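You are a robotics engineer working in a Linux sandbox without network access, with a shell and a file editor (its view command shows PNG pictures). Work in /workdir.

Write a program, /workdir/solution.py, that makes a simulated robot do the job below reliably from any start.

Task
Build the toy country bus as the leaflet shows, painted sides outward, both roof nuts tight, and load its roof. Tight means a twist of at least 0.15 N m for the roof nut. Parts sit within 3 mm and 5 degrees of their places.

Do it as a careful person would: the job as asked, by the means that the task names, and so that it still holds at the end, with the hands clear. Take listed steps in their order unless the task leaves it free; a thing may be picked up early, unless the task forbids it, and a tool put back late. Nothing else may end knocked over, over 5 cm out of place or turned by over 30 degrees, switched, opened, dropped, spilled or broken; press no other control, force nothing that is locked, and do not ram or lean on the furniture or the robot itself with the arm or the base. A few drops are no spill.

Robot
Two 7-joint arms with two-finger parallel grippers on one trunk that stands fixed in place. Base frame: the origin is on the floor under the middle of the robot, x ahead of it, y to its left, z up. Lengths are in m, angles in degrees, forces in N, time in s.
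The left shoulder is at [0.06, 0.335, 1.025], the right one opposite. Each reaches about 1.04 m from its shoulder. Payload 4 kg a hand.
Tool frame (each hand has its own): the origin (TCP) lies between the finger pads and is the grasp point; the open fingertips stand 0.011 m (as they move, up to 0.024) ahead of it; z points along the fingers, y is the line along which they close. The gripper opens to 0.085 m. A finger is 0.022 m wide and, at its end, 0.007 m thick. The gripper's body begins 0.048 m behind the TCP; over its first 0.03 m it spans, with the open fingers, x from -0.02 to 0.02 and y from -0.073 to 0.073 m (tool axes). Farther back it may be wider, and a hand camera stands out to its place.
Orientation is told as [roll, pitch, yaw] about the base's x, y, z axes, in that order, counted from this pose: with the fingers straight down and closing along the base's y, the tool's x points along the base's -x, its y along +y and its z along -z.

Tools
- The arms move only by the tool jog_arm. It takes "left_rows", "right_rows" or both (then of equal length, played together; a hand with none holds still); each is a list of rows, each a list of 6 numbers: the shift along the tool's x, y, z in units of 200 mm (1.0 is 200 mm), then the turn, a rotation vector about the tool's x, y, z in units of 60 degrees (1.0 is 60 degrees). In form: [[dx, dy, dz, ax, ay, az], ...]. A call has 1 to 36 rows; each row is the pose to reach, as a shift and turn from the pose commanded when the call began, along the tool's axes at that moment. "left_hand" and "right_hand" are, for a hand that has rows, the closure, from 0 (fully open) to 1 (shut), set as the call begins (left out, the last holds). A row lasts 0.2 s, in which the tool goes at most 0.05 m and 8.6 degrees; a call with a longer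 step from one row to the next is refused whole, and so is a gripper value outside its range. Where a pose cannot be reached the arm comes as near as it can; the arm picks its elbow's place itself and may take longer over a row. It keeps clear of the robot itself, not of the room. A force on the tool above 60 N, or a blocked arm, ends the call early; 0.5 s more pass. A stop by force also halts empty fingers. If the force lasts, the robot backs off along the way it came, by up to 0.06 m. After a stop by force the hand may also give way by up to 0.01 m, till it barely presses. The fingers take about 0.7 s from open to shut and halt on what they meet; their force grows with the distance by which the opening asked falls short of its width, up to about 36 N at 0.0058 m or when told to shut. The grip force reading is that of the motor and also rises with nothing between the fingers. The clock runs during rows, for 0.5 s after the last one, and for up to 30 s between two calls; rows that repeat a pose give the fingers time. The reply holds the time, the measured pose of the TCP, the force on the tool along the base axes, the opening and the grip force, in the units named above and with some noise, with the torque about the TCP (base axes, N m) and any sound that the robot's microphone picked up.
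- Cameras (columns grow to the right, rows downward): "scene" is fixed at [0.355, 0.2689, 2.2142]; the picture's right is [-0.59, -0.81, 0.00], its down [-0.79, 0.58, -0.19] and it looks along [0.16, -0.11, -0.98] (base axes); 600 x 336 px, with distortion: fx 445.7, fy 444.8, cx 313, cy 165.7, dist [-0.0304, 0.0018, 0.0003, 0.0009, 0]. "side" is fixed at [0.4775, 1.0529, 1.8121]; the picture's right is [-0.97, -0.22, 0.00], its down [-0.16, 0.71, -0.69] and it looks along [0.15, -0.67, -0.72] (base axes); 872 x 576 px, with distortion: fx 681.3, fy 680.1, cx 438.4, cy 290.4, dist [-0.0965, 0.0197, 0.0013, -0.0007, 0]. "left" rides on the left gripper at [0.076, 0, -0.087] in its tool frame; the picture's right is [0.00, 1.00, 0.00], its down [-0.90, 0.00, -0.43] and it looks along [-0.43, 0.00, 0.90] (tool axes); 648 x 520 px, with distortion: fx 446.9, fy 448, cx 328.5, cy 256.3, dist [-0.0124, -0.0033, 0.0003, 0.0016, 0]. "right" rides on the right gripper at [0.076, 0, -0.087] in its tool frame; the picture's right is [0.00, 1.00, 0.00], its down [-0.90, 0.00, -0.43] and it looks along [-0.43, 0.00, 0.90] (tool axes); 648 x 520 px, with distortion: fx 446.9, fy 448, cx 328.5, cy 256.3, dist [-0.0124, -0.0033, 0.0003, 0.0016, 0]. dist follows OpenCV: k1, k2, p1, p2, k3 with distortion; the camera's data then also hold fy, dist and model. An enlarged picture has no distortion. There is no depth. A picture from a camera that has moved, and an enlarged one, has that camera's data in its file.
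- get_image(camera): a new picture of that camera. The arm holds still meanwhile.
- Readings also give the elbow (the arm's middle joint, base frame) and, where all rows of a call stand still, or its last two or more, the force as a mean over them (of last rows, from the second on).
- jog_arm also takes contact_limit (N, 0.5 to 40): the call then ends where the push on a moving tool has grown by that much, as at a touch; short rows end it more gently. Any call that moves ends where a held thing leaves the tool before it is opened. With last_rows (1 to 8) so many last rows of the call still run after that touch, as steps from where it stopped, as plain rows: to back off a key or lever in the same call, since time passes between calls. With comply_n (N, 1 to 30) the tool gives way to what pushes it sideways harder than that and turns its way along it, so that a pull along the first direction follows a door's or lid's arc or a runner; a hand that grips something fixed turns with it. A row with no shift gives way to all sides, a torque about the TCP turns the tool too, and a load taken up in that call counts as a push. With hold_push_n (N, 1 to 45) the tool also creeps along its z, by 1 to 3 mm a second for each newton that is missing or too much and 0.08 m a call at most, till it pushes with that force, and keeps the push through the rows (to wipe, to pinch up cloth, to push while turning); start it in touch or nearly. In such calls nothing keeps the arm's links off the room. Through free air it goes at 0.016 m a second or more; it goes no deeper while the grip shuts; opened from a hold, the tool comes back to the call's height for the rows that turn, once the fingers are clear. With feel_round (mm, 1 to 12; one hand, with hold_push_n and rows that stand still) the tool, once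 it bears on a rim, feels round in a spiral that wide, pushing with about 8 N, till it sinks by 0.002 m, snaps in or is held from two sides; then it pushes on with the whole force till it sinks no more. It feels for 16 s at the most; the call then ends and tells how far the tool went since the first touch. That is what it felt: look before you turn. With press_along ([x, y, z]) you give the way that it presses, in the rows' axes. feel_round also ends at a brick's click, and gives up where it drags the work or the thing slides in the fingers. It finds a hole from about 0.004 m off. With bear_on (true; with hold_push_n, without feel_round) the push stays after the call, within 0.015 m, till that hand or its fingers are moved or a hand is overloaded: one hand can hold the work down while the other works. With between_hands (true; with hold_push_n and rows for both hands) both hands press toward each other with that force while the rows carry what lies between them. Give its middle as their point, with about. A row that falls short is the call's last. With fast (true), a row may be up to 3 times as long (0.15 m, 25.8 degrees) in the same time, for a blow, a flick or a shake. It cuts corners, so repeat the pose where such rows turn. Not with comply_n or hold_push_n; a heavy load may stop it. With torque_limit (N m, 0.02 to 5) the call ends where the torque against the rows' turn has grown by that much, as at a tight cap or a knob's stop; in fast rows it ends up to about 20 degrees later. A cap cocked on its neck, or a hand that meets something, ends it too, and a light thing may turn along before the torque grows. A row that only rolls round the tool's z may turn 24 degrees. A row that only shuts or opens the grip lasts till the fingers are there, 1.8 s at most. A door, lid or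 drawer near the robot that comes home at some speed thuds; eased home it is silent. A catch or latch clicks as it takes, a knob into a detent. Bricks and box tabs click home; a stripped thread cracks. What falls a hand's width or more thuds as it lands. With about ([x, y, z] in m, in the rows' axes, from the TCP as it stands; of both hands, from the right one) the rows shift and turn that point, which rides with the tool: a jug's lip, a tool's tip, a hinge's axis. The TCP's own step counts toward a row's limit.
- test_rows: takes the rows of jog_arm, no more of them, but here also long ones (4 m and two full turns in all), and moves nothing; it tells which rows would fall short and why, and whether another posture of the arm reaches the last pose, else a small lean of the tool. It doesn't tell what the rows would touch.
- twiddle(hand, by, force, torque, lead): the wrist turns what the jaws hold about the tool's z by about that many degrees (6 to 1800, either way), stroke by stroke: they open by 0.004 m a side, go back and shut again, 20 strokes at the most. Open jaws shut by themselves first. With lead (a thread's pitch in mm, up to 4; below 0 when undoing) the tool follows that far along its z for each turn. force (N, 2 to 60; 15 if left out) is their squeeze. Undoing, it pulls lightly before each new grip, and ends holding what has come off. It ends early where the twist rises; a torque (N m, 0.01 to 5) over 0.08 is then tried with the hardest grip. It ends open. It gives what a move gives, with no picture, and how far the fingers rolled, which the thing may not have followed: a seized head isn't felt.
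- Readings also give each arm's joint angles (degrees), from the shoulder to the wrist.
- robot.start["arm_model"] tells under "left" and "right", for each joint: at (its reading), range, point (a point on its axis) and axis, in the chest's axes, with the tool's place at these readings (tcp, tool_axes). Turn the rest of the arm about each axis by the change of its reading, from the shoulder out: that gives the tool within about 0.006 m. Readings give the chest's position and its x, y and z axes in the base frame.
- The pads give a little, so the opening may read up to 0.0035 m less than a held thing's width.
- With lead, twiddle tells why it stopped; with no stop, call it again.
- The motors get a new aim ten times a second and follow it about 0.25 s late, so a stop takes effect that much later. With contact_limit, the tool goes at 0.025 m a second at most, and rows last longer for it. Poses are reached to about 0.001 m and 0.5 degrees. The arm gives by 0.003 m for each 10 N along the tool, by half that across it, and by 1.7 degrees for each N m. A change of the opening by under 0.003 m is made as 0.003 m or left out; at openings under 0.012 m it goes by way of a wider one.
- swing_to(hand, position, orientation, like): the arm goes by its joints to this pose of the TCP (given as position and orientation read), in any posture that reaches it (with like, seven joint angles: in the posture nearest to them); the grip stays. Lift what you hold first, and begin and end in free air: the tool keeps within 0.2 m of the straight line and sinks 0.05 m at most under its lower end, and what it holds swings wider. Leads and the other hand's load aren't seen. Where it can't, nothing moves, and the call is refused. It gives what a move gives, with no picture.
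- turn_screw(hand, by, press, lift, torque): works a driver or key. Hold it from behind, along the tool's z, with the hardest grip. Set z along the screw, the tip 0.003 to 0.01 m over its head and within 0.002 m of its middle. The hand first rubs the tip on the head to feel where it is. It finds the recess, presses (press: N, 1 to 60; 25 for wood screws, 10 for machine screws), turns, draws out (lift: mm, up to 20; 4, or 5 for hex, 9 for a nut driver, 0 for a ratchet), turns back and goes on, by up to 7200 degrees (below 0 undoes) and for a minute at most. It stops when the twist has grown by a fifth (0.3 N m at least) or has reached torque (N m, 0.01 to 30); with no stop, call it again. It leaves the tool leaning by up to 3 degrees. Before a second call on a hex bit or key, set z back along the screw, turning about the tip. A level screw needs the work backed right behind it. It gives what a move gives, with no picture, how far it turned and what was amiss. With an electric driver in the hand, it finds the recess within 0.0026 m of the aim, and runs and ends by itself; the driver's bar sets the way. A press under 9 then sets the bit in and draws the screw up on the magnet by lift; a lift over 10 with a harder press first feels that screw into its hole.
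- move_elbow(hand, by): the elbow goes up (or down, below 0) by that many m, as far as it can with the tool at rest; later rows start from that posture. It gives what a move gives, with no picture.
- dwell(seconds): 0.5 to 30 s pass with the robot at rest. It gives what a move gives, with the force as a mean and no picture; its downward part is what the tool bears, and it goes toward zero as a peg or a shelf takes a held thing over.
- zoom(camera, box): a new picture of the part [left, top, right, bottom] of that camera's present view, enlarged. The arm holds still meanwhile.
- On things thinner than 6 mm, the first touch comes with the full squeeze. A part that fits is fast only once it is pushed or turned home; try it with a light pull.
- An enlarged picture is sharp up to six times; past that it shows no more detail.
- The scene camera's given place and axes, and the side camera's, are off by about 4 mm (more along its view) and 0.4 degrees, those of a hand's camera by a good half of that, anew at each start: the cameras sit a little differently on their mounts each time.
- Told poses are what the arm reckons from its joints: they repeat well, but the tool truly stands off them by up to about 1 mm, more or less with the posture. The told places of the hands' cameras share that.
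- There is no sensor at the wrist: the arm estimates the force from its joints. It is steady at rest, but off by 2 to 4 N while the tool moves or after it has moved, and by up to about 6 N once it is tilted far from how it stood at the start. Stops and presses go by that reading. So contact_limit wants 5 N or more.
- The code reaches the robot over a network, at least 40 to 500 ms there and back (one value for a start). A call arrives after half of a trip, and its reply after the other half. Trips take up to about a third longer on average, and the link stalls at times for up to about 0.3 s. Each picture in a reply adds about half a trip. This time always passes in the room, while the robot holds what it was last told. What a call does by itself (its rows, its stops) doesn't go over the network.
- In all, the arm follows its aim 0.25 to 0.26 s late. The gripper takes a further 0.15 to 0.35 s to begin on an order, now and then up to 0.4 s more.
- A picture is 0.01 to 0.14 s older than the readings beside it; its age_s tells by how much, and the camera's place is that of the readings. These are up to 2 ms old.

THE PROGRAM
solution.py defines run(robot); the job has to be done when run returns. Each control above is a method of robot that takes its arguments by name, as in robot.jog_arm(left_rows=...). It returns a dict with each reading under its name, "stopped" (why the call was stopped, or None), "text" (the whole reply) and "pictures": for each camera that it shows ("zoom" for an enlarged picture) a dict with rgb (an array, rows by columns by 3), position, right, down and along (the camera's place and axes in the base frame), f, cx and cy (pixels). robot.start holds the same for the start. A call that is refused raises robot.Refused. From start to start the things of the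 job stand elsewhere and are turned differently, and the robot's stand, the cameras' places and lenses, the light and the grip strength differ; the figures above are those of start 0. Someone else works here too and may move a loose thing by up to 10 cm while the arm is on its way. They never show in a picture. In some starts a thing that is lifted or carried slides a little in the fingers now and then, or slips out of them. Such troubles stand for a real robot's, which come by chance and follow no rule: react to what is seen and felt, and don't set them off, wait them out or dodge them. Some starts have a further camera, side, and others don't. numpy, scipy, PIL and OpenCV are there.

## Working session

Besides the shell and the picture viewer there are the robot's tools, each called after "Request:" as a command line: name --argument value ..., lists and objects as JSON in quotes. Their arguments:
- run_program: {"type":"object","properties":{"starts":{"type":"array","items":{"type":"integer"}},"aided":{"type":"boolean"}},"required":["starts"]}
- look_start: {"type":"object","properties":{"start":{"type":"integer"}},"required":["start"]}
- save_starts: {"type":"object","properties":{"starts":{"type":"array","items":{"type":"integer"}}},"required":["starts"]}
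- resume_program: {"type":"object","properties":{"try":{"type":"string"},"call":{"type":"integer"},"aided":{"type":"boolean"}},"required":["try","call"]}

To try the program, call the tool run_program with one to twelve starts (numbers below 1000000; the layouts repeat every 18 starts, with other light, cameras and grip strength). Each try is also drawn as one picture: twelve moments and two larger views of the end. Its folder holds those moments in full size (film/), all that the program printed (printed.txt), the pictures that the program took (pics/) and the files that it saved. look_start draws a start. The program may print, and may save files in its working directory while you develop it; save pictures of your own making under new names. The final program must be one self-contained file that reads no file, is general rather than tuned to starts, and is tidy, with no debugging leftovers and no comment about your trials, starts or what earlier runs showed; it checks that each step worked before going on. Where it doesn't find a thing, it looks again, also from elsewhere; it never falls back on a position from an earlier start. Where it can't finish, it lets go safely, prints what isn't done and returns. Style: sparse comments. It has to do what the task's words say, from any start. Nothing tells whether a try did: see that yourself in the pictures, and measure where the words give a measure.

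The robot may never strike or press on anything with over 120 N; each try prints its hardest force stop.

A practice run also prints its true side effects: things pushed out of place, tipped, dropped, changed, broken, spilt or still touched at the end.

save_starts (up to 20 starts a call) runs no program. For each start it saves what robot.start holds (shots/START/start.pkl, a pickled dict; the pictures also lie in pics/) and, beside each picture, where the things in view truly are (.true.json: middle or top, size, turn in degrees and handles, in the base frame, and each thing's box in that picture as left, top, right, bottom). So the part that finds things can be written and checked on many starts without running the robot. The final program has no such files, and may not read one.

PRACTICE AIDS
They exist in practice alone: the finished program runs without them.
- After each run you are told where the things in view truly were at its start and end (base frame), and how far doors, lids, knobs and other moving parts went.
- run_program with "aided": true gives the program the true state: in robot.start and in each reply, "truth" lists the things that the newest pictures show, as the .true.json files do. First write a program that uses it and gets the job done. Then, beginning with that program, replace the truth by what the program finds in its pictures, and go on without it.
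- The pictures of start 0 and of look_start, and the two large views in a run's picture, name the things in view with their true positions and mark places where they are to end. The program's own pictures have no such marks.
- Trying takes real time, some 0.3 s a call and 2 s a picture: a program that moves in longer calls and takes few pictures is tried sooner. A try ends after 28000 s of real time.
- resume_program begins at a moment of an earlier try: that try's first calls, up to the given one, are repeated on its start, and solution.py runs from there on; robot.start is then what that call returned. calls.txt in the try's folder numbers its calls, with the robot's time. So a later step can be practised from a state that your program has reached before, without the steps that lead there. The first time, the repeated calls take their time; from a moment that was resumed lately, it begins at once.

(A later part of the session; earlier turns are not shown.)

```bash
cd /workdir; cat src/p8_job.py
```

```text
# ---------------------------------------------------------------- building the bus

PEG, STUD = 9 * MM, 16 * MM
TOUCH, PATIENCE, AWKWARD = 6, 12, -2.5
BERTH, SIDELONG = (-0.255, -0.11, 0), (-0.12, 0, 0.17)
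HANDLES = {'bonnet': 0.5, 'windscreen': 1.0, 'orange seat': 0.0, 'purple seat': 0.2}
DROPS = {'board': 11 * MM}
SEARCH = [(0, 0, 0), (0, 0, 0), (1.5, 0, 0), (-1.5, 0, 0), (0, 1.5, 0), (0, -1.5, 0),
          (3, 0, 0), (-3, 0, 0), (0, 0, 1.5), (0, 0, -1.5)]
TORQUE, PROOF, PITCH = 0.3, 0.23, 1 * MM


def variants(shape, T, half=False):
    """The poses that come to the same as T."""
    spins = range(0, 180 if half else 360, 30) if shape.is_round and abs(T[2, 2]) > 0.995 else [0]
    return [T @ turn('z', angle) for angle in spins]


class Builder(Bench):
    def __init__(self, robot):
        super().__init__(robot)
        self.focus, self.attempt = self.chassis, None

    # ------------------------------------------------------------ taking and standing down

    def plan(self, thing, goals, start=None, **limits):
        """The best way to carry a thing, from its own place or another, to one of the goals."""
        after = self.relief([thing])
        start = thing.pose if start is None else start
        before = Relief(self.placed([thing]) + [(thing.shape, start)], self.table)
        starts = [(T, 0.0) for T in variants(thing.shape, start, half=True)]
        return best_plan(self.arms, thing.shape, starts, goals, before, after, thing.failures, **limits)

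    def failure(self, text):
        """A trouble that may lie with the latest grasp."""
        self.focus.failures.append(self.attempt)
        return Trouble(text)

    def take(self, thing, plan):
        """Looks at the thing from close by and grasps it."""
        arm, twirl = plan.arm, inv(thing.pose) @ plan.start
        self.focus, self.attempt = thing, (arm, plan.start @ plan.grasp)
        if arm.bend < 0:
            self.park(arm)
            arm.unwind()
        for back in (35 * MM, 90 * MM):
            look = plan.start @ plan.grasp @ frame((0, 0, -back))
            look = raised(look, max(0, self.headroom(arm, self.relief(), look, plan.opening)))
            self.travel(arm, arm.within(look), plan.opening)
            if seen := self.confirm(thing.base or thing, arm.look()):
                break
        if not seen or thing.shape.offset(thing.pose @ twirl, plan.start) > 7 * MM:
            raise Trouble(f'the {thing.kind} is not where it was')
        thing.pose = thing.pose @ twirl
        goal = thing.pose @ plan.grasp
        self.travel(arm, raised(goal, max(8 * MM, self.headroom(arm, self.relief(), goal, grade=4))))
        if arm.glide(goal, step=10 * MM, contact_limit=TOUCH) and arm.tool[2, 3] > goal[2, 3] + 3 * MM:
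            raise self.failure(f'the fingers did not get down to the {thing.kind}')
        arm.span = plan.width
        if arm.jaws(0) > plan.width + 2 * MM or not arm.grips():
            arm.jaws(plan.opening)
            raise self.failure(f'the fingers missed the {thing.kind}')
        arm.held, slip = thing, untwist(inv(arm.tool) @ goal) * (1, 0, 1, 0, 1, 0)
        arm.grip = arm.first_grip = twist(slip) @ inv(plan.grasp)

    def let_go(self, arm, play=5 * MM):
        arm.held.pose, arm.held = arm.tool @ arm.grip, None
        arm.jaws(min(WIDE, arm.span + play))

    def set_down(self, arm, goal):
        """Lays the held part on the table and sees that it stays as laid."""
        thing = arm.held
        self.travel(arm, raised(goal @ inv(arm.grip), 15 * MM))
        for _ in range(3):
            self.confirm_held(arm, arm.look())
            if gap(thing.pose, goal)[1] < 3:
                break
            self.travel(arm, raised(goal @ inv(arm.grip), 15 * MM))
        self.move(arm, raised(goal @ inv(arm.grip), 6 * MM))
        arm.glide(raised(goal @ inv(arm.grip), -6 * MM), step=3 * MM, contact_limit=TOUCH)
        self.let_go(arm, 10 * MM)
        thing.pose = thing.shape.laid(thing.pose, self.level)
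        self.move(arm, arm.within(arm.tool @ frame((0, 0, -35 * MM))), step=15 * MM)
        if not self.confirm(thing, arm.look()):
            raise self.failure(f'the {thing.kind} did not stay as it was laid')

    def spots(self, thing, rests, banned=(), elbow_room=45 * MM):
        """Free places on the table, the handiest first: for each, the thing's poses there with their costs."""
        shape, relief = thing.shape, Relief(self.placed([thing]) + list(banned), self.table)
        grid = table_grid(self.table, 12 * MM)[:28].reshape(-1, 3)
        stances = [(turn('z', yaw_of(self.chassis.pose) + angle) @ rest, 0 if shape.is_round else abs(angle) / 90)
                   for rest in rests for angle in (0, -30, 30, -60, 60, -90, 90, -120, 120, -150, 150, 180)]
        gaps = []
        for T, _ in stances:
            points = grid[:, None] + apply(T, shape.cloud[::4])
            gaps.append(relief.clearance(points) * on_table(self.table, points, 15 * MM).all(1))
        far = np.min([np.linalg.norm((grid - arm.shoulder)[:, :2], axis=1) for arm in self.arms], axis=0)
        brink = np.abs(apply(inv(self.table), grid)[:, :2]) - SHAPES['table'].points.max(0)[:2]
        edge = np.maximum(brink + (elbow_room, 100 * MM), 0) @ (1, 0.5)
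        score = (np.minimum(gaps[0], elbow_room) - 0.5 * np.maximum(far - 0.63, 0) - edge
                 - 0.04 * np.linalg.norm(grid - thing.pose[:3, 3], axis=1)) - (gaps[0] < 15 * MM)
        while score.max() > -0.2:
            k = score.argmax()
            yield [(frame(grid[k]) @ T, cost) for (T, cost), left in zip(stances, gaps) if left[k] >= 15 * MM]
            score[np.linalg.norm(grid - grid[k], axis=1) < elbow_room + 5 * MM] = -1

    def leading_to(self, thing, stances, goals, **limits):
        """Those of the stances from which one carry reaches a goal, each with the cost of that."""
        plans = ((T, self.plan(thing, goals, T, **limits)) for T, _ in stances)
        return [(T, 2 - plan.merit / 2) for T, plan in plans if plan]

    def stages(self, thing, banned, choose):
        """The sets of poses by way of which a thing comes to stand in a free place, the last set first."""
        for turnings, elbow_room in ((0, 45 * MM), (3, 80 * MM)):
            rests = thing.shape.rests if turnings else thing.shape.rests[:1]
            for stances in itertools.islice(self.spots(thing, rests, banned, elbow_room), 12):
                stages = [self.plan(thing, stances) and choose([stance for stance in stances if stance[0][2, 2] > 0.99])]
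                while stages[-1]:
                    if self.plan(thing, stages[-1]):
                        return stages
                    stances = [stance for stance in stances if not any(stance[0] is T for T, _ in stages[-1])]
                    stages.append(len(stages) <= turnings and self.leading_to(thing, stances, stages[-1]))

    def carry(self, thing, stages):
        fallen = not thing.stands
        for goals in reversed(stages):
            plan = self.plan(thing, goals)
            if not plan:
                raise Trouble(f'no grasp serves to turn the {thing.kind}')
            self.take(thing, plan)
            self.set_down(plan.arm, plan.goal)
        if fallen and thing.shape.mark:
            self.reorient(thing, self.look_across(thing))
            if not thing.stands:
                raise Trouble(f'the {thing.kind} stands on its head')

    def shove(self, thing, distance=55 * MM):
        """Pushes a part toward the open with the shut fingers."""
        points, others, everything = apply(thing.pose, thing.shape.cloud), self.relief([thing]), self.relief()
        middle = np.r_[thing.middle[:2], max(points[:, 2].min(), self.level) + fingertip(0) + 4 * MM]
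        pushes = []
        for arm, angle, roll in itertools.product(self.arms, range(0, 360, 15), range(0, 360, 90)):
            way, side, _ = turn('z', angle)[:3, :3].T
            rear = ((points - middle) @ way)[np.abs((points - middle) @ side) < 12 * MM].min() - 9 * MM
            places = middle + np.outer(rear + np.linspace(-10 * MM, distance, 8), way)
            start, end = (tool_pose(place, angle + roll) for place in places[[0, -1]])
            if (min(arm.ease(start), arm.ease(end)) > 0 and on_table(self.table, points + distance * way, 20 * MM).all()
                    and hand_lift(everything, 0, start[:3, :3], places[:1], 1)[0] < 0
                    and hand_lift(others, 0, start[:3, :3], places, 1).max() < 0):
                jam = sum(max(others.lift(points + share * distance * way, 0), 0) for share in (0.5, 1))
                pushes.append((others.clearance(points + distance * way) - jam, arm, start, end))
        if pushes:
            _, arm, start, end = max(pushes, key=lambda push: push[0])
            self.focus = thing
            arm.jaws(0)
            self.travel(arm, raised(start, np.ptp(points[:, 2]) + 10 * MM))
            if not arm.glide(start, step=10 * MM, contact_limit=TOUCH):
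                arm.glide(end, step=10 * MM, contact_limit=TOUCH)
                arm.glide(frame(unit((start - end)[:3, 3]) * 10 * MM) @ arm.tool, contact_limit=TOUCH)
            self.move(arm, raised(arm.tool, 120 * MM))

    def restand(self, thing, banned=(), choose=list):
        """Stands a loose thing upright in a free place, turning it over step by step if it has fallen.

        Where the hand has no room for that, a neighbour is moved away first, or else the thing is pushed free."""
        relief = Relief([(thing.shape, thing.pose)], self.table)
        gaps = {t: relief.clearance(apply(t.pose, t.shape.cloud)) for t in self.loose() if t is not thing}
        neighbours = sorted((t for t in gaps if gaps[t] < 50 * MM), key=gaps.get)
        while not (stages := self.stages(thing, banned, choose)):
            if not neighbours:
                self.shove(thing)
                raise Trouble(f'the hand had no room to grasp the {thing.kind}')
            other = neighbours.pop(0)
            if stages := self.stages(other, [*banned, (other.shape, other.pose)], list):
                self.carry(other, stages)
        self.carry(thing, stages)

    def put_aside(self, arm):
        """Lays down what the hand holds, where that is easiest with the grip as it is."""
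        thing, relief = arm.held, self.relief()
        self.confirm_held(arm, arm.look())

        def effort(goal):
            tool = goal @ inv(arm.grip)
            return max(hand_lift(relief, arm.span + 10 * MM, tool[:3, :3], tool[None, :3, 3], 1)[0], 0) + max(10 * MM - arm.ease(tool), 0)

        spots = itertools.islice(self.spots(thing, [thing.shape.rest_like(thing.pose)]), 12)
        self.set_down(arm, min((T for stances in spots for T, _ in stances), key=effort))

    # ------------------------------------------------------------ fitting parts

    def line_up(self, arm, base, place, height):
        """Brings the held part to that height over its place, going by the pictures."""
        thing = arm.held
        for _ in range(4):
            view = arm.look()
            if not self.confirm_held(arm, view):
                raise Trouble(f'the {thing.kind} is not seen in the fingers')
            if thing is not self.roof and not self.confirm(base, view):
                raise Trouble('the bus is not seen under the hand')
            goal = base.pose @ place
            above, beside = thing.shape.misfit(thing.pose, goal)
            if above < height + 4 * MM and beside < 0.7 * MM:
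                return
            if above > height + 4 * MM or beside > 3 * MM:
                self.move(arm, raised(goal, max(height, (thing.pose - goal)[2, 3])) @ inv(arm.grip))
            if arm.glide(raised(goal, height) @ inv(arm.grip), step=10 * MM, contact_limit=TOUCH):
                self.move(arm, raised(arm.tool, 6 * MM))
            elif above < height + 4 * MM and beside < 2 * MM:
                return
            arm.settle()

    def hover(self, arm, goal, height):
        """Carries the held part over the goal, or a little aside where something tall is close."""
        relief = self.relief()
        poses = [goal @ frame((x * MM, 0, 0)) @ inv(arm.grip) for x in (0, 8, -8)]
        heights = [max(height, self.headroom(arm, relief, T, grade=3)) for T in poses]
        k = np.argmin(np.add(heights, (0, 30 * MM, 30 * MM)))
        self.travel(arm, arm.within(raised(poses[k], heights[k])))

    def insert(self, arm, base, place, drop):
        """Lowers the held part onto its pegs, trying round about them if it misses."""
        thing = arm.held
        height = max((STUD if thing is self.roof else PEG) + 3 * MM, drop + MM)
        floor = (base.pose @ place @ inv(arm.grip))[2, 3] + drop
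        self.hover(arm, base.pose @ place, height + 7 * MM)
        closing = yaw_of(inv(arm.grip) @ turn('z', 90))
        for along, across, swivel in SEARCH:
            shift = apply(turn('z', closing), (across * MM, along * MM, 0))
            aim = place @ upright(*shift, np.degrees(swivel * MM / thing.shape.radius))
            self.line_up(arm, base, aim, height)
            if self.slide_home(arm, base.pose @ aim, floor) if drop else self.lower_home(arm, base, aim):
                return
            self.move(arm, raised(arm.tool, max(height - (thing.pose - base.pose @ place)[2, 3], 4 * MM)))
        raise self.failure(f'the {thing.kind} did not go onto its pegs')

    def lower_home(self, arm, base, place):
        """The pegs need no push, and a push on an overhang would tip the bus."""
        low, unslid = (raised(base.pose @ place, MM) @ inv(grip) for grip in (arm.grip, arm.first_grip))
        low[2, 3] = min(low[2, 3], unslid[2, 3] + MM)
        arm.glide(low, step=2 * MM, contact_limit=TOUCH)
        view = arm.look()
        seen = self.confirm_held(arm, view) and (arm.held is self.roof or self.confirm(base, view))
        return seen and arm.held.shape.misfit(arm.held.pose, base.pose @ place)[0] < 4.5 * MM

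    def slide_home(self, arm, goal, floor):
        """Where the fingers can't follow the part down, it slides onto its pegs between them."""
        low = goal @ inv(arm.grip)
        low[2, 3] = max(low[2, 3], floor)
        arm.glide(low, step=3 * MM, contact_limit=TOUCH)
        arm.jaws(arm.span + 2.5 * MM)
        top = apply(goal, arm.held.shape.points)[:, 2].max()
        over = raised(low, top + 3.5 * MM - apply(low, hand_cloud(12)[0])[:, 2].min())
        arm.glide(over)
        if arm.jaws(0) < arm.span - 5 * MM:
            arm.glide(raised(over, -9 * MM), step=3 * MM, contact_limit=15)
            arm.glide(over)
            arm.grip = inv(arm.tool) @ goal
            return True
        arm.jaws(arm.span + 2.5 * MM)
        arm.glide(raised(low, floor - low[2, 3]), step=3 * MM, contact_limit=TOUCH)
        arm.jaws(0)
        arm.held.pose = raised(goal, PEG - 2 * MM)
        arm.grip = arm.first_grip = inv(arm.tool) @ arm.held.pose
        return False

    def set_on_stud(self, arm, base, place):
        self.hover(arm, base.pose @ place, 18 * MM)
        self.line_up(arm, base, place, 11 * MM)
        arm.glide(raised(base.pose @ place, 2 * MM) @ inv(arm.grip), step=3 * MM, contact_limit=TOUCH)

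    def screw_down(self, arm, base, place):
        """Turns the nut in the fingers until it is down and has twice withstood the twist.

        A weak grip slips on the tight nut at the full torque, so the proof is made with less."""
        nut, arm.held, stops, rolled = arm.held, None, 0, 0
        for _ in range(9):
            angle, tight = arm.tighten(PROOF if stops or rolled / 360 * PITCH > THREAD else TORQUE, PITCH)
            stops, rolled = (stops + 1) * tight, rolled + angle
            view = arm.look()
            self.confirm(base, view)
            seat = base.pose @ place
            guess = raised(seat, np.clip(arm.tool[2, 3] - fingertip(arm.span) - seat[2, 3] - 3 * MM, 0, THREAD))
            T, quality, _ = fit(nut.shape, guess, [view], np.r_[0.4 * MM, 0.4 * MM, 3 * MM, np.radians([0.1, 0.1, 15])],
                                self.placed([nut]))
            nut.pose = T if quality > SURE else guess
            height = (nut.pose - seat)[2, 3]
            if stops >= 2 and (height < PLAY or rolled / 360 * PITCH > THREAD - 2 * MM):
                return
            if quality < SURE and not tight:
                break
            self.move(arm, tool_pose(seat[:3, 3] + (max(height, 0) + 3 * MM + fingertip(arm.span)) * UP, arm.attitude(arm.aim)[0]))
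        raise Trouble('the nut did not come down tight')

    def see_home(self, thing, base, place, view):
        thing.pose = base.pose @ place
        self.confirm(base, view)
        thing.pose, quality, _ = self.refit(thing.shape, base.pose @ place, [view], spread(0.8, 0.6), spread(4, 4), [thing])
        return (quality > (SURE if thing.shape.is_round else PLAIN)
                and max(thing.shape.misfit(thing.pose, base.pose @ place)) < PLAY)

    def check(self, arm, thing, base, place):
        """Draws the hand back and sees from above and from the side whether the part sits in its place."""
        thing.pose = base.pose @ place
        self.move(arm, raised(arm.tool, 30 * MM))
        if not (self.see_home(thing, base, place, arm.look())
                and self.see_home(thing, base, place, *self.look_at(thing.middle, [SIDELONG], [arm]))):
            raise self.failure(f'the {thing.kind} does not sit in its place')

    def fetch(self, thing, goal):
        """The plan that takes a part to its place, after standing it elsewhere if no grasp serves both ends."""
        limits = dict(leans=(0,)) if thing.kind == 'nut' else {}
        goals = [(raised(T, DROPS.get(thing.kind, 0)), 0) for T in variants(thing.shape, goal)]
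        plan = (thing.pose[2, 2] > 0.995 if thing.shape.is_round else thing.stands) and self.plan(thing, goals, **limits)
        if not plan or plan.merit < AWKWARD:
            self.restand(thing, choose=lambda stances: self.leading_to(thing, stances, goals, **limits))
            plan = self.plan(thing, goals, **limits)
        if not plan:
            raise Trouble(f'no grasp takes the {thing.kind} to its place')
        return plan

    def install(self, thing, step):
        (base, place), seated = self.site(step), self.sits(thing, step)
        if seated:
            thing.pose = raised(base.pose @ place, max((thing.pose - base.pose @ place)[2, 3], 0))
        plan = self.fetch(thing, base.pose @ place)
        arm, drop = plan.arm, DROPS.get(thing.kind, 0)
        place = inv(base.pose) @ raised(plan.goal, -drop)
        if thing is self.roof:
            self.travel(arm, arm.within(raised(plan.goal @ plan.grasp, 20 * MM)), WIDE)
            self.confirm(base, arm.look())
        self.take(thing, plan)
        if thing.kind == 'nut':
            if not seated:
                self.set_on_stud(arm, base, place)
            self.screw_down(arm, base, place)
        else:
            self.insert(arm, base, place, drop)
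            self.let_go(arm)
        self.check(arm, thing, base, place)

    # ------------------------------------------------------------ bringing the bus within reach

    def drag(self, goal):
        """Slides the bus to the goal by a part that is fitted on it, if one can be grasped."""
        bus, shift = self.family(self.chassis), goal @ inv(self.chassis.pose)
        before, after = self.relief(), self.relief(bus)
        plans = {t: best_plan(self.arms, t.shape, [(t.pose, HANDLES[t.kind])], [(shift @ t.pose, 0)], before, after)
                 for t in bus if t.kind in HANDLES}
        handle = max((t for t in plans if plans[t]), key=lambda t: plans[t].merit, default=None)
        if not handle:
            return
        arm, relative = plans[handle].arm, inv(self.chassis.pose) @ handle.pose
        self.take(handle, plans[handle])
        arm.held, tool = None, goal @ relative @ inv(arm.grip)
        arm.glide(raised(tool, arm.tool[2, 3] - tool[2, 3]), step=12 * MM)
        T = arm.tool @ arm.grip @ inv(relative)
        self.put(self.chassis, upright(*T[:2, 3], goal[2, 3], yaw_of(T)))
        arm.jaws(plans[handle].opening)
        self.move(arm, raised(arm.tool, 45 * MM))
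        if not self.confirm(self.chassis, arm.look()):
            raise Trouble('the bus did not follow the hand')

    def swept(self, goal):
        """The chassis's poses on its way to the goal."""
        T = self.chassis.pose
        return [upright(*(T + share * (goal - T))[:3, 3], yaw_of(T) + share * wrap(yaw_of(goal) - yaw_of(T)))
                for share in np.linspace(0, 1, 9)]

    def nudge(self):
        """Draws the bus as near to the shoulders as the loose things allow."""
        relief, T = self.relief(self.family(self.chassis)), self.chassis.pose
        outline = self.chassis.shape.cloud[::3]
        needed = min(38 * MM, relief.clearance(apply(T, outline)))

        def effort(U):
            places = apply(U, np.array([(-158, 0, 0), (SEAT_X['green'], 0, 0), (SEAT_X['teal'], 0, 0)]) * MM)
            reach = np.min([np.linalg.norm((places - arm.shoulder)[:, :2], axis=1) for arm in self.arms], axis=0)
            return np.maximum(reach - 0.68, 0).sum() + 0.1 * gap(T, U)[0] + abs(wrap(yaw_of(U) + 90)) * 0.5 * MM

        poses = [frame((-dx * MM, dy * MM, 0)) @ T @ turn('z', angle)
                 for dx in range(0, 130, 8) for dy in range(-20, 110, 10) for angle in range(-12, 13, 3)]
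        for goal in sorted(poses, key=effort):
            if effort(goal) > effort(T) - 25 * MM:
                return
            if (relief.clearance(apply(goal, outline)) >= needed
                    and min(relief.clearance(apply(U, outline)) for U in self.swept(goal)) > 8 * MM):
                return self.drag(goal)

    def berth_pose(self):
        """Where both hands reach the bus from straight above."""
        return upright(*apply(self.table, BERTH)[:2], self.chassis.pose[2, 3], yaw_of(self.table) - 90)

    def clear_lane(self, things, goal):
        """Stands aside those of the things that lie on the bus's way to the goal."""
        lane = [(self.chassis.shape, T) for T in self.swept(self.berth_pose()) + [self.chassis.pose]]
        relief = Relief([(self.chassis.shape, T) for T in self.swept(goal)], self.table)
        for thing in sorted(things, key=lambda t: t.pose[0, 3]):
            if relief.clearance(apply(thing.pose, thing.shape.cloud)) < 12 * MM:
                self.restand(thing, lane)

    def make_way(self, thing):
        """Brings the bus nearer, as far as the next part needs it, and keeps it free of loose things."""
        berth = self.berth_pose()
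        if thing.kind == 'green seat':
            self.clear_lane([t for t in self.loose() if t.kind == 'board'], berth)
        if thing.kind in ('grille', 'green seat'):
            self.nudge()
        if thing.kind in ('board', 'roof') and self.chassis.shape.offset(self.chassis.pose, berth) > 30 * MM:
            self.clear_lane(self.loose(), berth)
            self.drag(berth)
        self.clear_lane([t for t in self.loose() if t is not thing], self.chassis.pose)

    # ------------------------------------------------------------ the job

    def steps_left(self):
        return [k for k in range(len(STEPS)) if k not in [thing.step for thing in self.things]]

    def do_step(self, step):
        parts = [thing for thing in self.loose() if thing.kind == STEPS[step][0]]
        thing = self.focus = max(parts, key=lambda t: (self.sits(t, step), t is self.focus))
        if not self.sits(thing, step):
            self.make_way(thing)
        if thing.kind == 'nut' or not self.sits(thing, step):
            self.install(thing, step)
        self.join(thing, step)

    def empty_hands(self):
        for arm in (a for a in self.arms if a.held):
            arm.jaws(0)
            if arm.grips():
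                self.put_aside(arm)
            else:
                self.let_go(arm)

    def build(self):
        """Works through the steps. After any trouble, before the roof and at the end, it takes a new look at things."""
        self.survey()
        troubles, unsure = collections.Counter(), False
        while self.steps_left() or unsure:
            try:
                if unsure:
                    self.empty_hands()
                    self.review(self.focus if self.steps_left() else self.chassis)
                    unsure = False
                else:
                    self.do_step(self.steps_left()[0])
                    unsure = [STEPS[step][0] for step in self.steps_left()[:1]] in ([], ['roof'])
            except Trouble as trouble:
                print(f'Trouble: {trouble}.')
                unsure = True
            troubles[len(self.steps_left())] += unsure
            if max(troubles.values()) > PATIENCE:
                return

    def finish(self):
        """Lets go, draws the hands clear and tells what is left undone."""
        with contextlib.suppress(Trouble):
            self.empty_hands()
        for arm in self.arms:
            with contextlib.suppress(Trouble):
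                self.park(arm)
        left = [STEPS[step][0] for step in self.steps_left()]
        print(f'Not done. Still to be fitted: {", ".join(left)}.' if left else 'The bus is built and loaded.')


def run(robot):
    builder = Builder(robot)
    try:
        builder.build()
    except Exception as reason:
        print(f'Stopping: {reason}.')
    builder.finish()
```

```bash
cd /workdir; cat src/p4_arm.py; cat src/p2_models.py
```

```text
# ---------------------------------------------------------------- the arms

DOWN = np.diag([-1.0, 1.0, -1.0, 1.0])
CAMERA = frame(np.array([75.8, 0, -86.75]) * MM) @ turn('y', -25.48) @ turn('z', 90)
WIDE = 85 * MM
ROW = (49 * MM, 8.4)
UPPER_ARM, FOREARM, WRIST = 0.4208, 0.3143, 0.3095
STRETCH = UPPER_ARM + FOREARM - 5 * MM


class Trouble(Exception):
    """A step that did not work out."""


def tool_pose(position, yaw, lean=(0, 0)):
    """The hand pointing down, rolled by yaw, then tipped by a level rotation vector (degrees)."""
    return twist(np.r_[position, np.radians(lean), 0]) @ turn('z', yaw) @ DOWN


def fingertip(width):
    """How far the fingertips stand ahead of the TCP at this opening."""
    return np.sqrt((57.15 * MM) ** 2 - (width / 2 - 5 * MM) ** 2) - 32.5 * MM


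def open_pads():
    half, tip = 42.65, fingertip(85.3 * MM) / MM
    profile = [(10.85, tip - 37.1), (10.85, tip - 4), (10.3, tip - 2), (8.85, tip - 0.55), (6.85, tip)]
    return Shape([Solid([(s * x, side * (half + y), z) for x, z in profile for s in (-1, 1) for y in layer])
                  for side in (-1, 1) for layer in ((0, 1.5), (1.5, 6.7))], spacing=1.5)


@functools.lru_cache(None)
def gripper(millimetres):
    """The hand's solids in the tool frame at an opening."""
    h, t = millimetres / 2, fingertip(millimetres * MM) / MM
    links = [(11.0, [(h, t), (h + 7, t), (h + 7, t - 37.5), (h, t - 37.5)]),
             (7.5, [(h + 6, t - 6), (h + 13.5, t - 15), (h + 13.5, t - 38), (h + 6, t - 38)]),
             (14.5, [(h + 6, t - 36), (h + 15, t - 33), (h + 33, t - 41), (h + 33, t - 56), (h + 3, t - 50)]),
             (15.0, [(h + 34, t - 42), (h + 20, t - 50), (45, -96), (68, -96), (max(66, h + 34), -68)]),
             (19.5, [(h + 2, t - 38), (h + 15, t - 38), (h + 15, t - 52), (22, -90), (4, -90), (h + 1, t - 48)])]
    fingers = [Solid([(s * x, side * y, z) for y, z in profile for s in (-1, 1)])
               for x, profile in links for side in (-1, 1)]
    camera = Solid([(x, y, z) for x, z in ((58, -93), (88, -80), (104, -110), (85, -140), (30, -140)) for y in (-19, 19)])
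    return Shape(fingers + [
        box(22, 40, (-100, -47)), lathe((0, 0), [(-140, 41), (-76, 41)]), box((-58, -28), 19, (-126, -81)), camera,
        lathe((0, 0), [(-360, 50), (-140, 50)]), box((0, 90), 48, (-200, -133))], spacing=1000)


class Arm:
    def __init__(self, robot, hand):
        self.robot, self.hand = robot, hand
        self.side = 1 if hand == 'left' else -1
        self.shoulder = np.array(robot.start['chest position']) + robot.start['arm_model'][hand]['point'][1]
        self.note(robot.start)
        self.aim, self.readings = self.pose, 1
        self.mount, self.bias = np.eye(4), np.eye(4)
        self.held, self.span = None, None
        self.grip = self.first_grip = None

    def note(self, reply):
        turned = Rotation.from_euler('xyz', reply[f'{self.hand}_orientation'], degrees=True)
        self.pose = frame(reply[f'{self.hand}_position'], turned.as_matrix()) @ DOWN
        self.width = reply[f'{self.hand}_gripper_width']
        self.bend, self.roll = reply[f'{self.hand}_joint angles'][5:]

    def command(self, control, **arguments):
        try:
            reply = getattr(self.robot, control)(**arguments)
        except self.robot.Refused as refusal:
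            raise Trouble(f'the {self.hand} arm refused: {refusal}')
        self.note(reply)
        return reply

    @property
    def tool(self):
        """The tool's pose as the camera's data tell it, which differs a little from the readings."""
        return self.pose @ self.bias

    def attitude(self, T):
        """The yaw and lean that tool_pose takes, with the yaw within the last joint's travel."""
        axis = np.cross(-UP, T[:3, 2])
        lean = unit(axis) * np.arctan2(np.linalg.norm(axis), -T[2, 2])
        middle = 180 + self.bearing(T) - (self.side * self.roll if T is self.aim else 0)
        yaw = yaw_of(twist(np.r_[0, 0, 0, -lean]) @ T @ DOWN)
        return middle + wrap(yaw - middle), np.degrees(lean[:2])

    def bearing(self, T):
        x, y, _ = T[:3, 3] - WRIST * T[:3, 2] - self.shoulder
        return np.degrees(np.arctan2(y, x))

    def slack(self, T):
        """How far the pose lies within this arm's reach (m); below zero it is out of reach."""
        reach = T[:3, 3] - WRIST * T[:3, 2] - self.shoulder
        distance = np.linalg.norm(reach)
        slack = STRETCH - distance
        if slack < 0:
            return slack
        ahead = reach / distance
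        along = (UPPER_ARM ** 2 - FOREARM ** 2 + distance ** 2) / (2 * distance)
        elbow = along * ahead + np.sqrt(max(UPPER_ARM ** 2 - along ** 2, 0)) * unit(UP - ahead[2] * ahead)
        bend = np.degrees(np.arccos(np.clip(unit(reach - elbow) @ T[:3, 2], -1, 1)))
        roll = abs(self.attitude(T)[0] - 180 - self.bearing(T))
        return min(slack, (110 - bend) * 3 * MM, (135 - roll) * 3 * MM, distance - 0.33)

    def ease(self, T):
        """The slack at a pose and at the height that it is entered from."""
        slack = self.slack(raised(T, 30 * MM))
        return min(slack, self.slack(T)) if slack > -15 * MM else slack

    def within(self, T):
        """The pose, drawn level toward the shoulder if it is too far off."""
        reach = T[:3, 3] - WRIST * T[:3, 2] - self.shoulder
        level = np.sqrt(max(STRETCH ** 2 - reach[2] ** 2, 0))
        return frame(unit(reach * (1, 1, 0)) * min(0, level - np.hypot(*reach[:2]))) @ T

    def viewpoint(self, eye, target):
        """The easiest pose that puts the camera at eye, looking at the target."""
        along = unit(np.subtract(target, eye))
        right = unit(np.cross(along, (1, 0, 0.01)))
        camera = frame(eye, np.c_[right, np.cross(along, right), along])
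        poses = [camera @ turn('z', roll) @ inv(CAMERA) for roll in range(0, 360, 15)]
        return max(poses, key=lambda T: min(self.slack(T), 30 * MM) + 0.002 * T[0, 0] - 0.03 * T[2, 2])

    def line(self, start, goal, step=45 * MM):
        """Poses from one to the other in steps that a row can take.

        From one strong lean to another the hand goes by way of upright, else the wrist may flip over."""
        (yaw0, lean0), (yaw1, lean1) = self.attitude(start), self.attitude(goal)
        out, back, across = np.linalg.norm([lean0, lean1, lean1 - lean0], axis=1)
        upright_at = out / (out + back) if max(out, back) > 35 and min(out, back, across / 3) > 8 else None
        swing = np.hypot(yaw1 - yaw0, out + back if upright_at else across)
        shift = goal[:3, 3] - start[:3, 3]
        count = int(max(np.linalg.norm(shift) / step, swing / 7.5)) + 1
        knots, leans = ((0, upright_at, 1), (lean0, (0, 0), lean1)) if upright_at else ((0, 1), (lean0, lean1))
        return [tool_pose(start[:3, 3] + s * shift, yaw0 + s * (yaw1 - yaw0), [np.interp(s, knots, part) for part in zip(*leans)])
                for s in np.arange(1, count + 1) / count]

    def follow(self, poses, opening=None, **options):
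        """Runs through the poses. Returns why it ended early, or None."""
        if opening is not None:
            options[f'{self.hand}_hand'] = float(np.clip(1 - opening / WIDE, 0, 1))
        count = next((k for k, T in enumerate(poses) if k == 36 or (k and gap(self.aim, T)[1] > 165)), len(poses))
        rows = [(untwist(inv(self.aim) @ T) / np.repeat([0.2, np.pi / 3], 3)).tolist() for T in poses[:count]]
        reply = self.command('jog_arm', **{f'{self.hand}_rows': rows}, **options)
        stopped = reply['stopped'] or ('out of reach' if 'out of reach' in reply['text'] else None)
        if stopped:
            self.aim, self.readings = self.pose, 0
            return stopped
        self.aim = poses[count - 1]
        return self.follow(poses[count:], **options) if count < len(poses) else None

    def glide(self, goal, opening=None, step=45 * MM, **options):
        poses = [self.aim]
        for T in map(self.within, self.line(self.aim, goal @ inv(self.bias), step)):
            last, count = poses[-1], int(max(np.divide(gap(poses[-1], T), ROW))) + 1
            poses += [last @ twist(untwist(inv(last) @ T) * k / count) for k in range(1, count)] + [T]
        return self.follow(poses[1:], opening, **options)

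    def settle(self):
        """In free air, draws the reckoned command toward the readings; a stop leaves it unsure."""
        self.readings += 1
        self.aim = self.aim @ twist(untwist(inv(self.aim) @ self.pose) * max(0.15, 1 / (self.readings + 0.3)))

    def jaws(self, opening):
        self.follow([self.aim], opening)
        return self.width

    def grips(self):
        return self.width > max(self.span - 5 * MM, 1.5 * MM)

    def tighten(self, torque, pitch):
        """Turns what stands between the jaws clockwise: by how much, and whether the twist rose to the torque."""
        reply = self.command('twiddle', hand=self.hand, by=1800, force=15, torque=torque, lead=pitch / MM)
        self.aim, self.readings = self.pose, 0
        return reply['fingers rolled'], 'rose to the torque' in (reply['stopped'] or '')

    def unwind(self):
        """Swings the arm into the posture that it had at the start; the hand comes back to its pose."""
        angles = Rotation.from_matrix((self.aim @ DOWN)[:3, :3]).as_euler('xyz', degrees=True)
        self.command('swing_to', hand=self.hand, position=self.aim[:3, 3].tolist(), orientation=angles.tolist(),
                     like=list(self.robot.start['arm_model'][self.hand]['at']))
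        self.aim, self.readings = self.pose, 0

    def picture(self):
        return self.robot.get_image(camera=self.hand)['pictures'][self.hand]

    def view(self, picture):
        """The picture as a view that knows where this hand was."""
        view = View(picture, self.mount)
        view.tool = view.told @ inv(CAMERA)
        view.blockers = [(Shape(gripper(round(self.width / MM)).body[:10], spacing=1000), view.tool)]
        return view

    def look(self):
        view = self.view(self.picture())
        self.bias = inv(self.pose) @ view.tool
        return view

    def calibrate(self, pictures):
        """Finds how the camera sits on its mount from where the open fingers show."""
        views = [View(picture) for picture in pictures]
        for view in views:
            view.pose = CAMERA
        shift = fit(open_pads(), np.eye(4), views, spread(1.9, 0.2)).pose
        self.mount = inv(CAMERA) @ inv(shift) @ CAMERA


SEAT_X = dict(green=-45.5, orange=-3.5, purple=38.5, teal=80.5)
SCREEN_X, TAIL_X, BOARD_X, BOARD_Y = -84.5, 122.5, 19.0, 45.0
DECK_PEGS = ([(-158.6, -20), (-158.6, 20), (-135.6, 0), (-108.6, 0), (155.5, 14), (155.5, 38)]
             + [(x, y) for x in (SCREEN_X, TAIL_X) for y in (-30, 30)]
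             + [(x, y) for x in SEAT_X.values() for y in (-22, 22)]
             + [(BOARD_X + x, y) for x in (-74.5, 74.5) for y in (-BOARD_Y, BOARD_Y)])
ROOF_PEGS = [(-122, -25), (-122, 25), (-58, 22), (-34, 22), (-58, -22), (-34, -22),
             (2, 24), (26, 24), (12, -22), (66, 0)]
ROOF_HOLES, ROOF_TOP = (-96.7, 110.3), 8.5


# The leaflet's steps: each part with what it stands on and its place there (mm, degrees).
STEPS = [('bonnet', 'chassis', (-122.1, 0, 0, 0)), ('grille', 'chassis', (-158.6, 0, 0, 0)),
         ('tailboard', 'chassis', (TAIL_X, 0, 0, 0)), ('windscreen', 'chassis', (SCREEN_X, 0, 0, 0)),
         *[(f'{paint} seat', 'chassis', (x, 0, 0, 0)) for paint, x in SEAT_X.items()],
         ('board', 'chassis', (BOARD_X, BOARD_Y, 0, 180)), ('board', 'chassis', (BOARD_X, -BOARD_Y, 0, 0)),
         ('roof', 'chassis', (SCREEN_X - ROOF_HOLES[0], 0, 88, 0)),
         *[('nut', 'roof', (x, 0, ROOF_TOP, 0)) for x in ROOF_HOLES],
         ('ladder', 'chassis', (155.5, 26, 0, 0)), ('crest', 'roof', (-122.2, 0, ROOF_TOP, 0)),
         ('wheel', 'roof', (66.2, 0, ROOF_TOP, 0)), ('churn', 'roof', (12.1, -22, ROOF_TOP, 0)),
         ('suitcase', 'roof', (14.1, 24, ROOF_TOP, 0)), ('oranges', 'roof', (-46, 22, ROOF_TOP, 0)),
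         ('sack', 'roof', (-46, -22, ROOF_TOP, 0))]
LOCKED_IN = [k for k, (kind, _, _) in enumerate(STEPS) if kind.split()[-1] in ('tailboard', 'windscreen', 'seat', 'board', 'nut')]
HOLES = {'board': (74.5, 0, 0), 'crest': (0, 25, 0)}
ALIKE_BOTH_WAYS = ('bonnet', 'ladder', 'suitcase', 'oranges', 'sack')


def seat(paint):
    return Shape([box(13, 37, (0, 19.7), paint), box((5, 13), 37, (19.7, 49.5), paint, 2.0)])


def make_shapes():
    arch = [(28, 28), (24.2, 35.2), (14, 39.3), (0, 40.5)]
    shapes = {
        'chassis': Shape(
            [box((-167.2, 168.2), 52, (-11.5, 0), 'wood'), box((-160, 150), 35, (-30, -12), 'black')]
            + [lathe((x, -28), [(s * 55.5, 19.5), (s * 58, 22), (s * 66, 22), (s * 68, 19.5)], 'black', axis=1, sides=24)
               for x in (-123, 74.5) for s in (-1, 1)]
            + [peg(x, y, 0) for x, y in DECK_PEGS], spacing=3.0),
        'bonnet': Shape([box(28, 28, (0, 28), 'red'), Solid([(x, s * y, z) for x in (-27.7, 27.7) for s in (-1, 1) for y, z in arch], 'red')]),
        'grille': Shape([box(7, 34, (0, 42), 'grey'), box((-17, -7), 44.7, (0.7, 9.5), 'black', 1.5)]
                        + [lathe((y, 28.5), [(-8.7, 6), (-7, 6)], 'yellow', axis=0) for y in (-23.5, 23.5)]),
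        'windscreen': Shape(
            [box(8, 50, (0, 44), 'yellow'), box(6, 50, (78, 88), 'yellow', 1.0), stud(88),
             lathe((-22, 32), [(8, 12), (12, 12)], 'black', axis=0)]
            + [box(5, y, (44, 78), 'yellow', 1.0) for y in ((-50, -40), (40, 50))] + [box(4.5, 3, (44, 78), 'yellow', 1.0)],
            mark='black'),
        'tailboard': Shape([box(8, 50, (0, 88), 'blue'), stud(88),
                            box((8, 8.05), 44, (8, 80), 'not blue', decal=(1, 0, 0))], mark='not blue'),
        'board': Shape([box(93.5, 6, (0, 22), 'cream'),
                        box(92, (-6.05, -6), (1, 21), 'not cream', decal=(0, -1, 0))], mark='not cream'),
        'roof': Shape(
            [box((-130, 129.4), 56, (0, ROOF_TOP), 'cream')] + [box((-72.7, 86.7), y, (ROOF_TOP, 22.6), 'red', 1.0) for y in ((-55.7, -49.6), (49.6, 55.7))]
            + [peg(x, y, ROOF_TOP) for x, y in ROOF_PEGS] + [disc((x, 0), ROOF_TOP, 3.7, 'black') for x in ROOF_HOLES], spacing=3.0),
        'nut': Shape([lathe((0, 0), [(2.5, 13), (12, 13)], 'brass', sides=12), lathe((0, 0), [(0, 7), (2.5, 7)], 'black'),
                      disc((0, 0), 12, 3.4, 'black')], is_round=True),
        'ladder': Shape([box(11, 20, (0, 11.5), 'red')]
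                        + [box(4, y, (10.5, 103.3), 'red', 0.8) for y in ((-19, -13), (13, 19))]
                        + [box(3, 14, (z - 2.5, z + 2.5), 'cream', 1.0) for z in (30.5, 52, 73.2, 94.5)]),
        'crest': Shape([box(6, 42, (0, 22), 'green'),
                        box((-6.05, -6), 40, (2, 20), 'not green', decal=(-1, 0, 0))], mark='not green'),
        'wheel': Shape([lathe((0, 0), [(0, 22), (14, 22)], 'black', sides=24),
                        disc((0, 0), 14, 12.6, 'yellow'), disc((0, 0), 14.05, 3.5, 'black')], is_round=True),
        'churn': Shape([lathe((0, 0), [(0, 13.6), (28.5, 13.6), (32.5, 12.6), (37, 9)], 'grey', sides=20),
                        lathe((0, 0), [(32, 9.3), (42.9, 9.3)], 'grey', sides=20)], is_round=True),
        'suitcase': Shape([box(23.6, 9.8, (0, 34), 'brown')]
                          + [box(x, 10.3, (2, 34.4), 'cream') for x in ((-16, -12), (12, 16))]),
        'oranges': Shape([box(21, 16, (0, 21.2), 'peg')]
                         + [lathe((x, y), [(22, 6.2), (24.9, 5.5), (27.1, 3.5), (28.2, 0.6)], 'orange', sides=12)
                            for x in (-13, 0, 13) for y in (-7, 7)]),
        'sack': Shape([box(21, 14, (0, 13), 'tan'), box(24.3, 17, (11.3, 30.5), 'tan', 8.0)]
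                      + [box(17, y, (31, 31.05), 'green', decal=(0, 0, 1)) for y in ((-6.5, -3.5), (3.5, 6.5))]),
        'table': Shape([box(350, 550, (-30, 0), 'table')], spacing=8.0),
        'leaflet': Shape([Solid([(x, y, z) for x in (-210, 210) for y, z in ((0, 0), (0, 5), (148, 262), (151, 260))], 'paper'),
                          box(210, (5, 190), (0, 3))], spacing=6.0),
    }
    shapes.update({f'{paint} seat': seat(paint) for paint in SEAT_X})
    return shapes


SHAPES = make_shapes()
```

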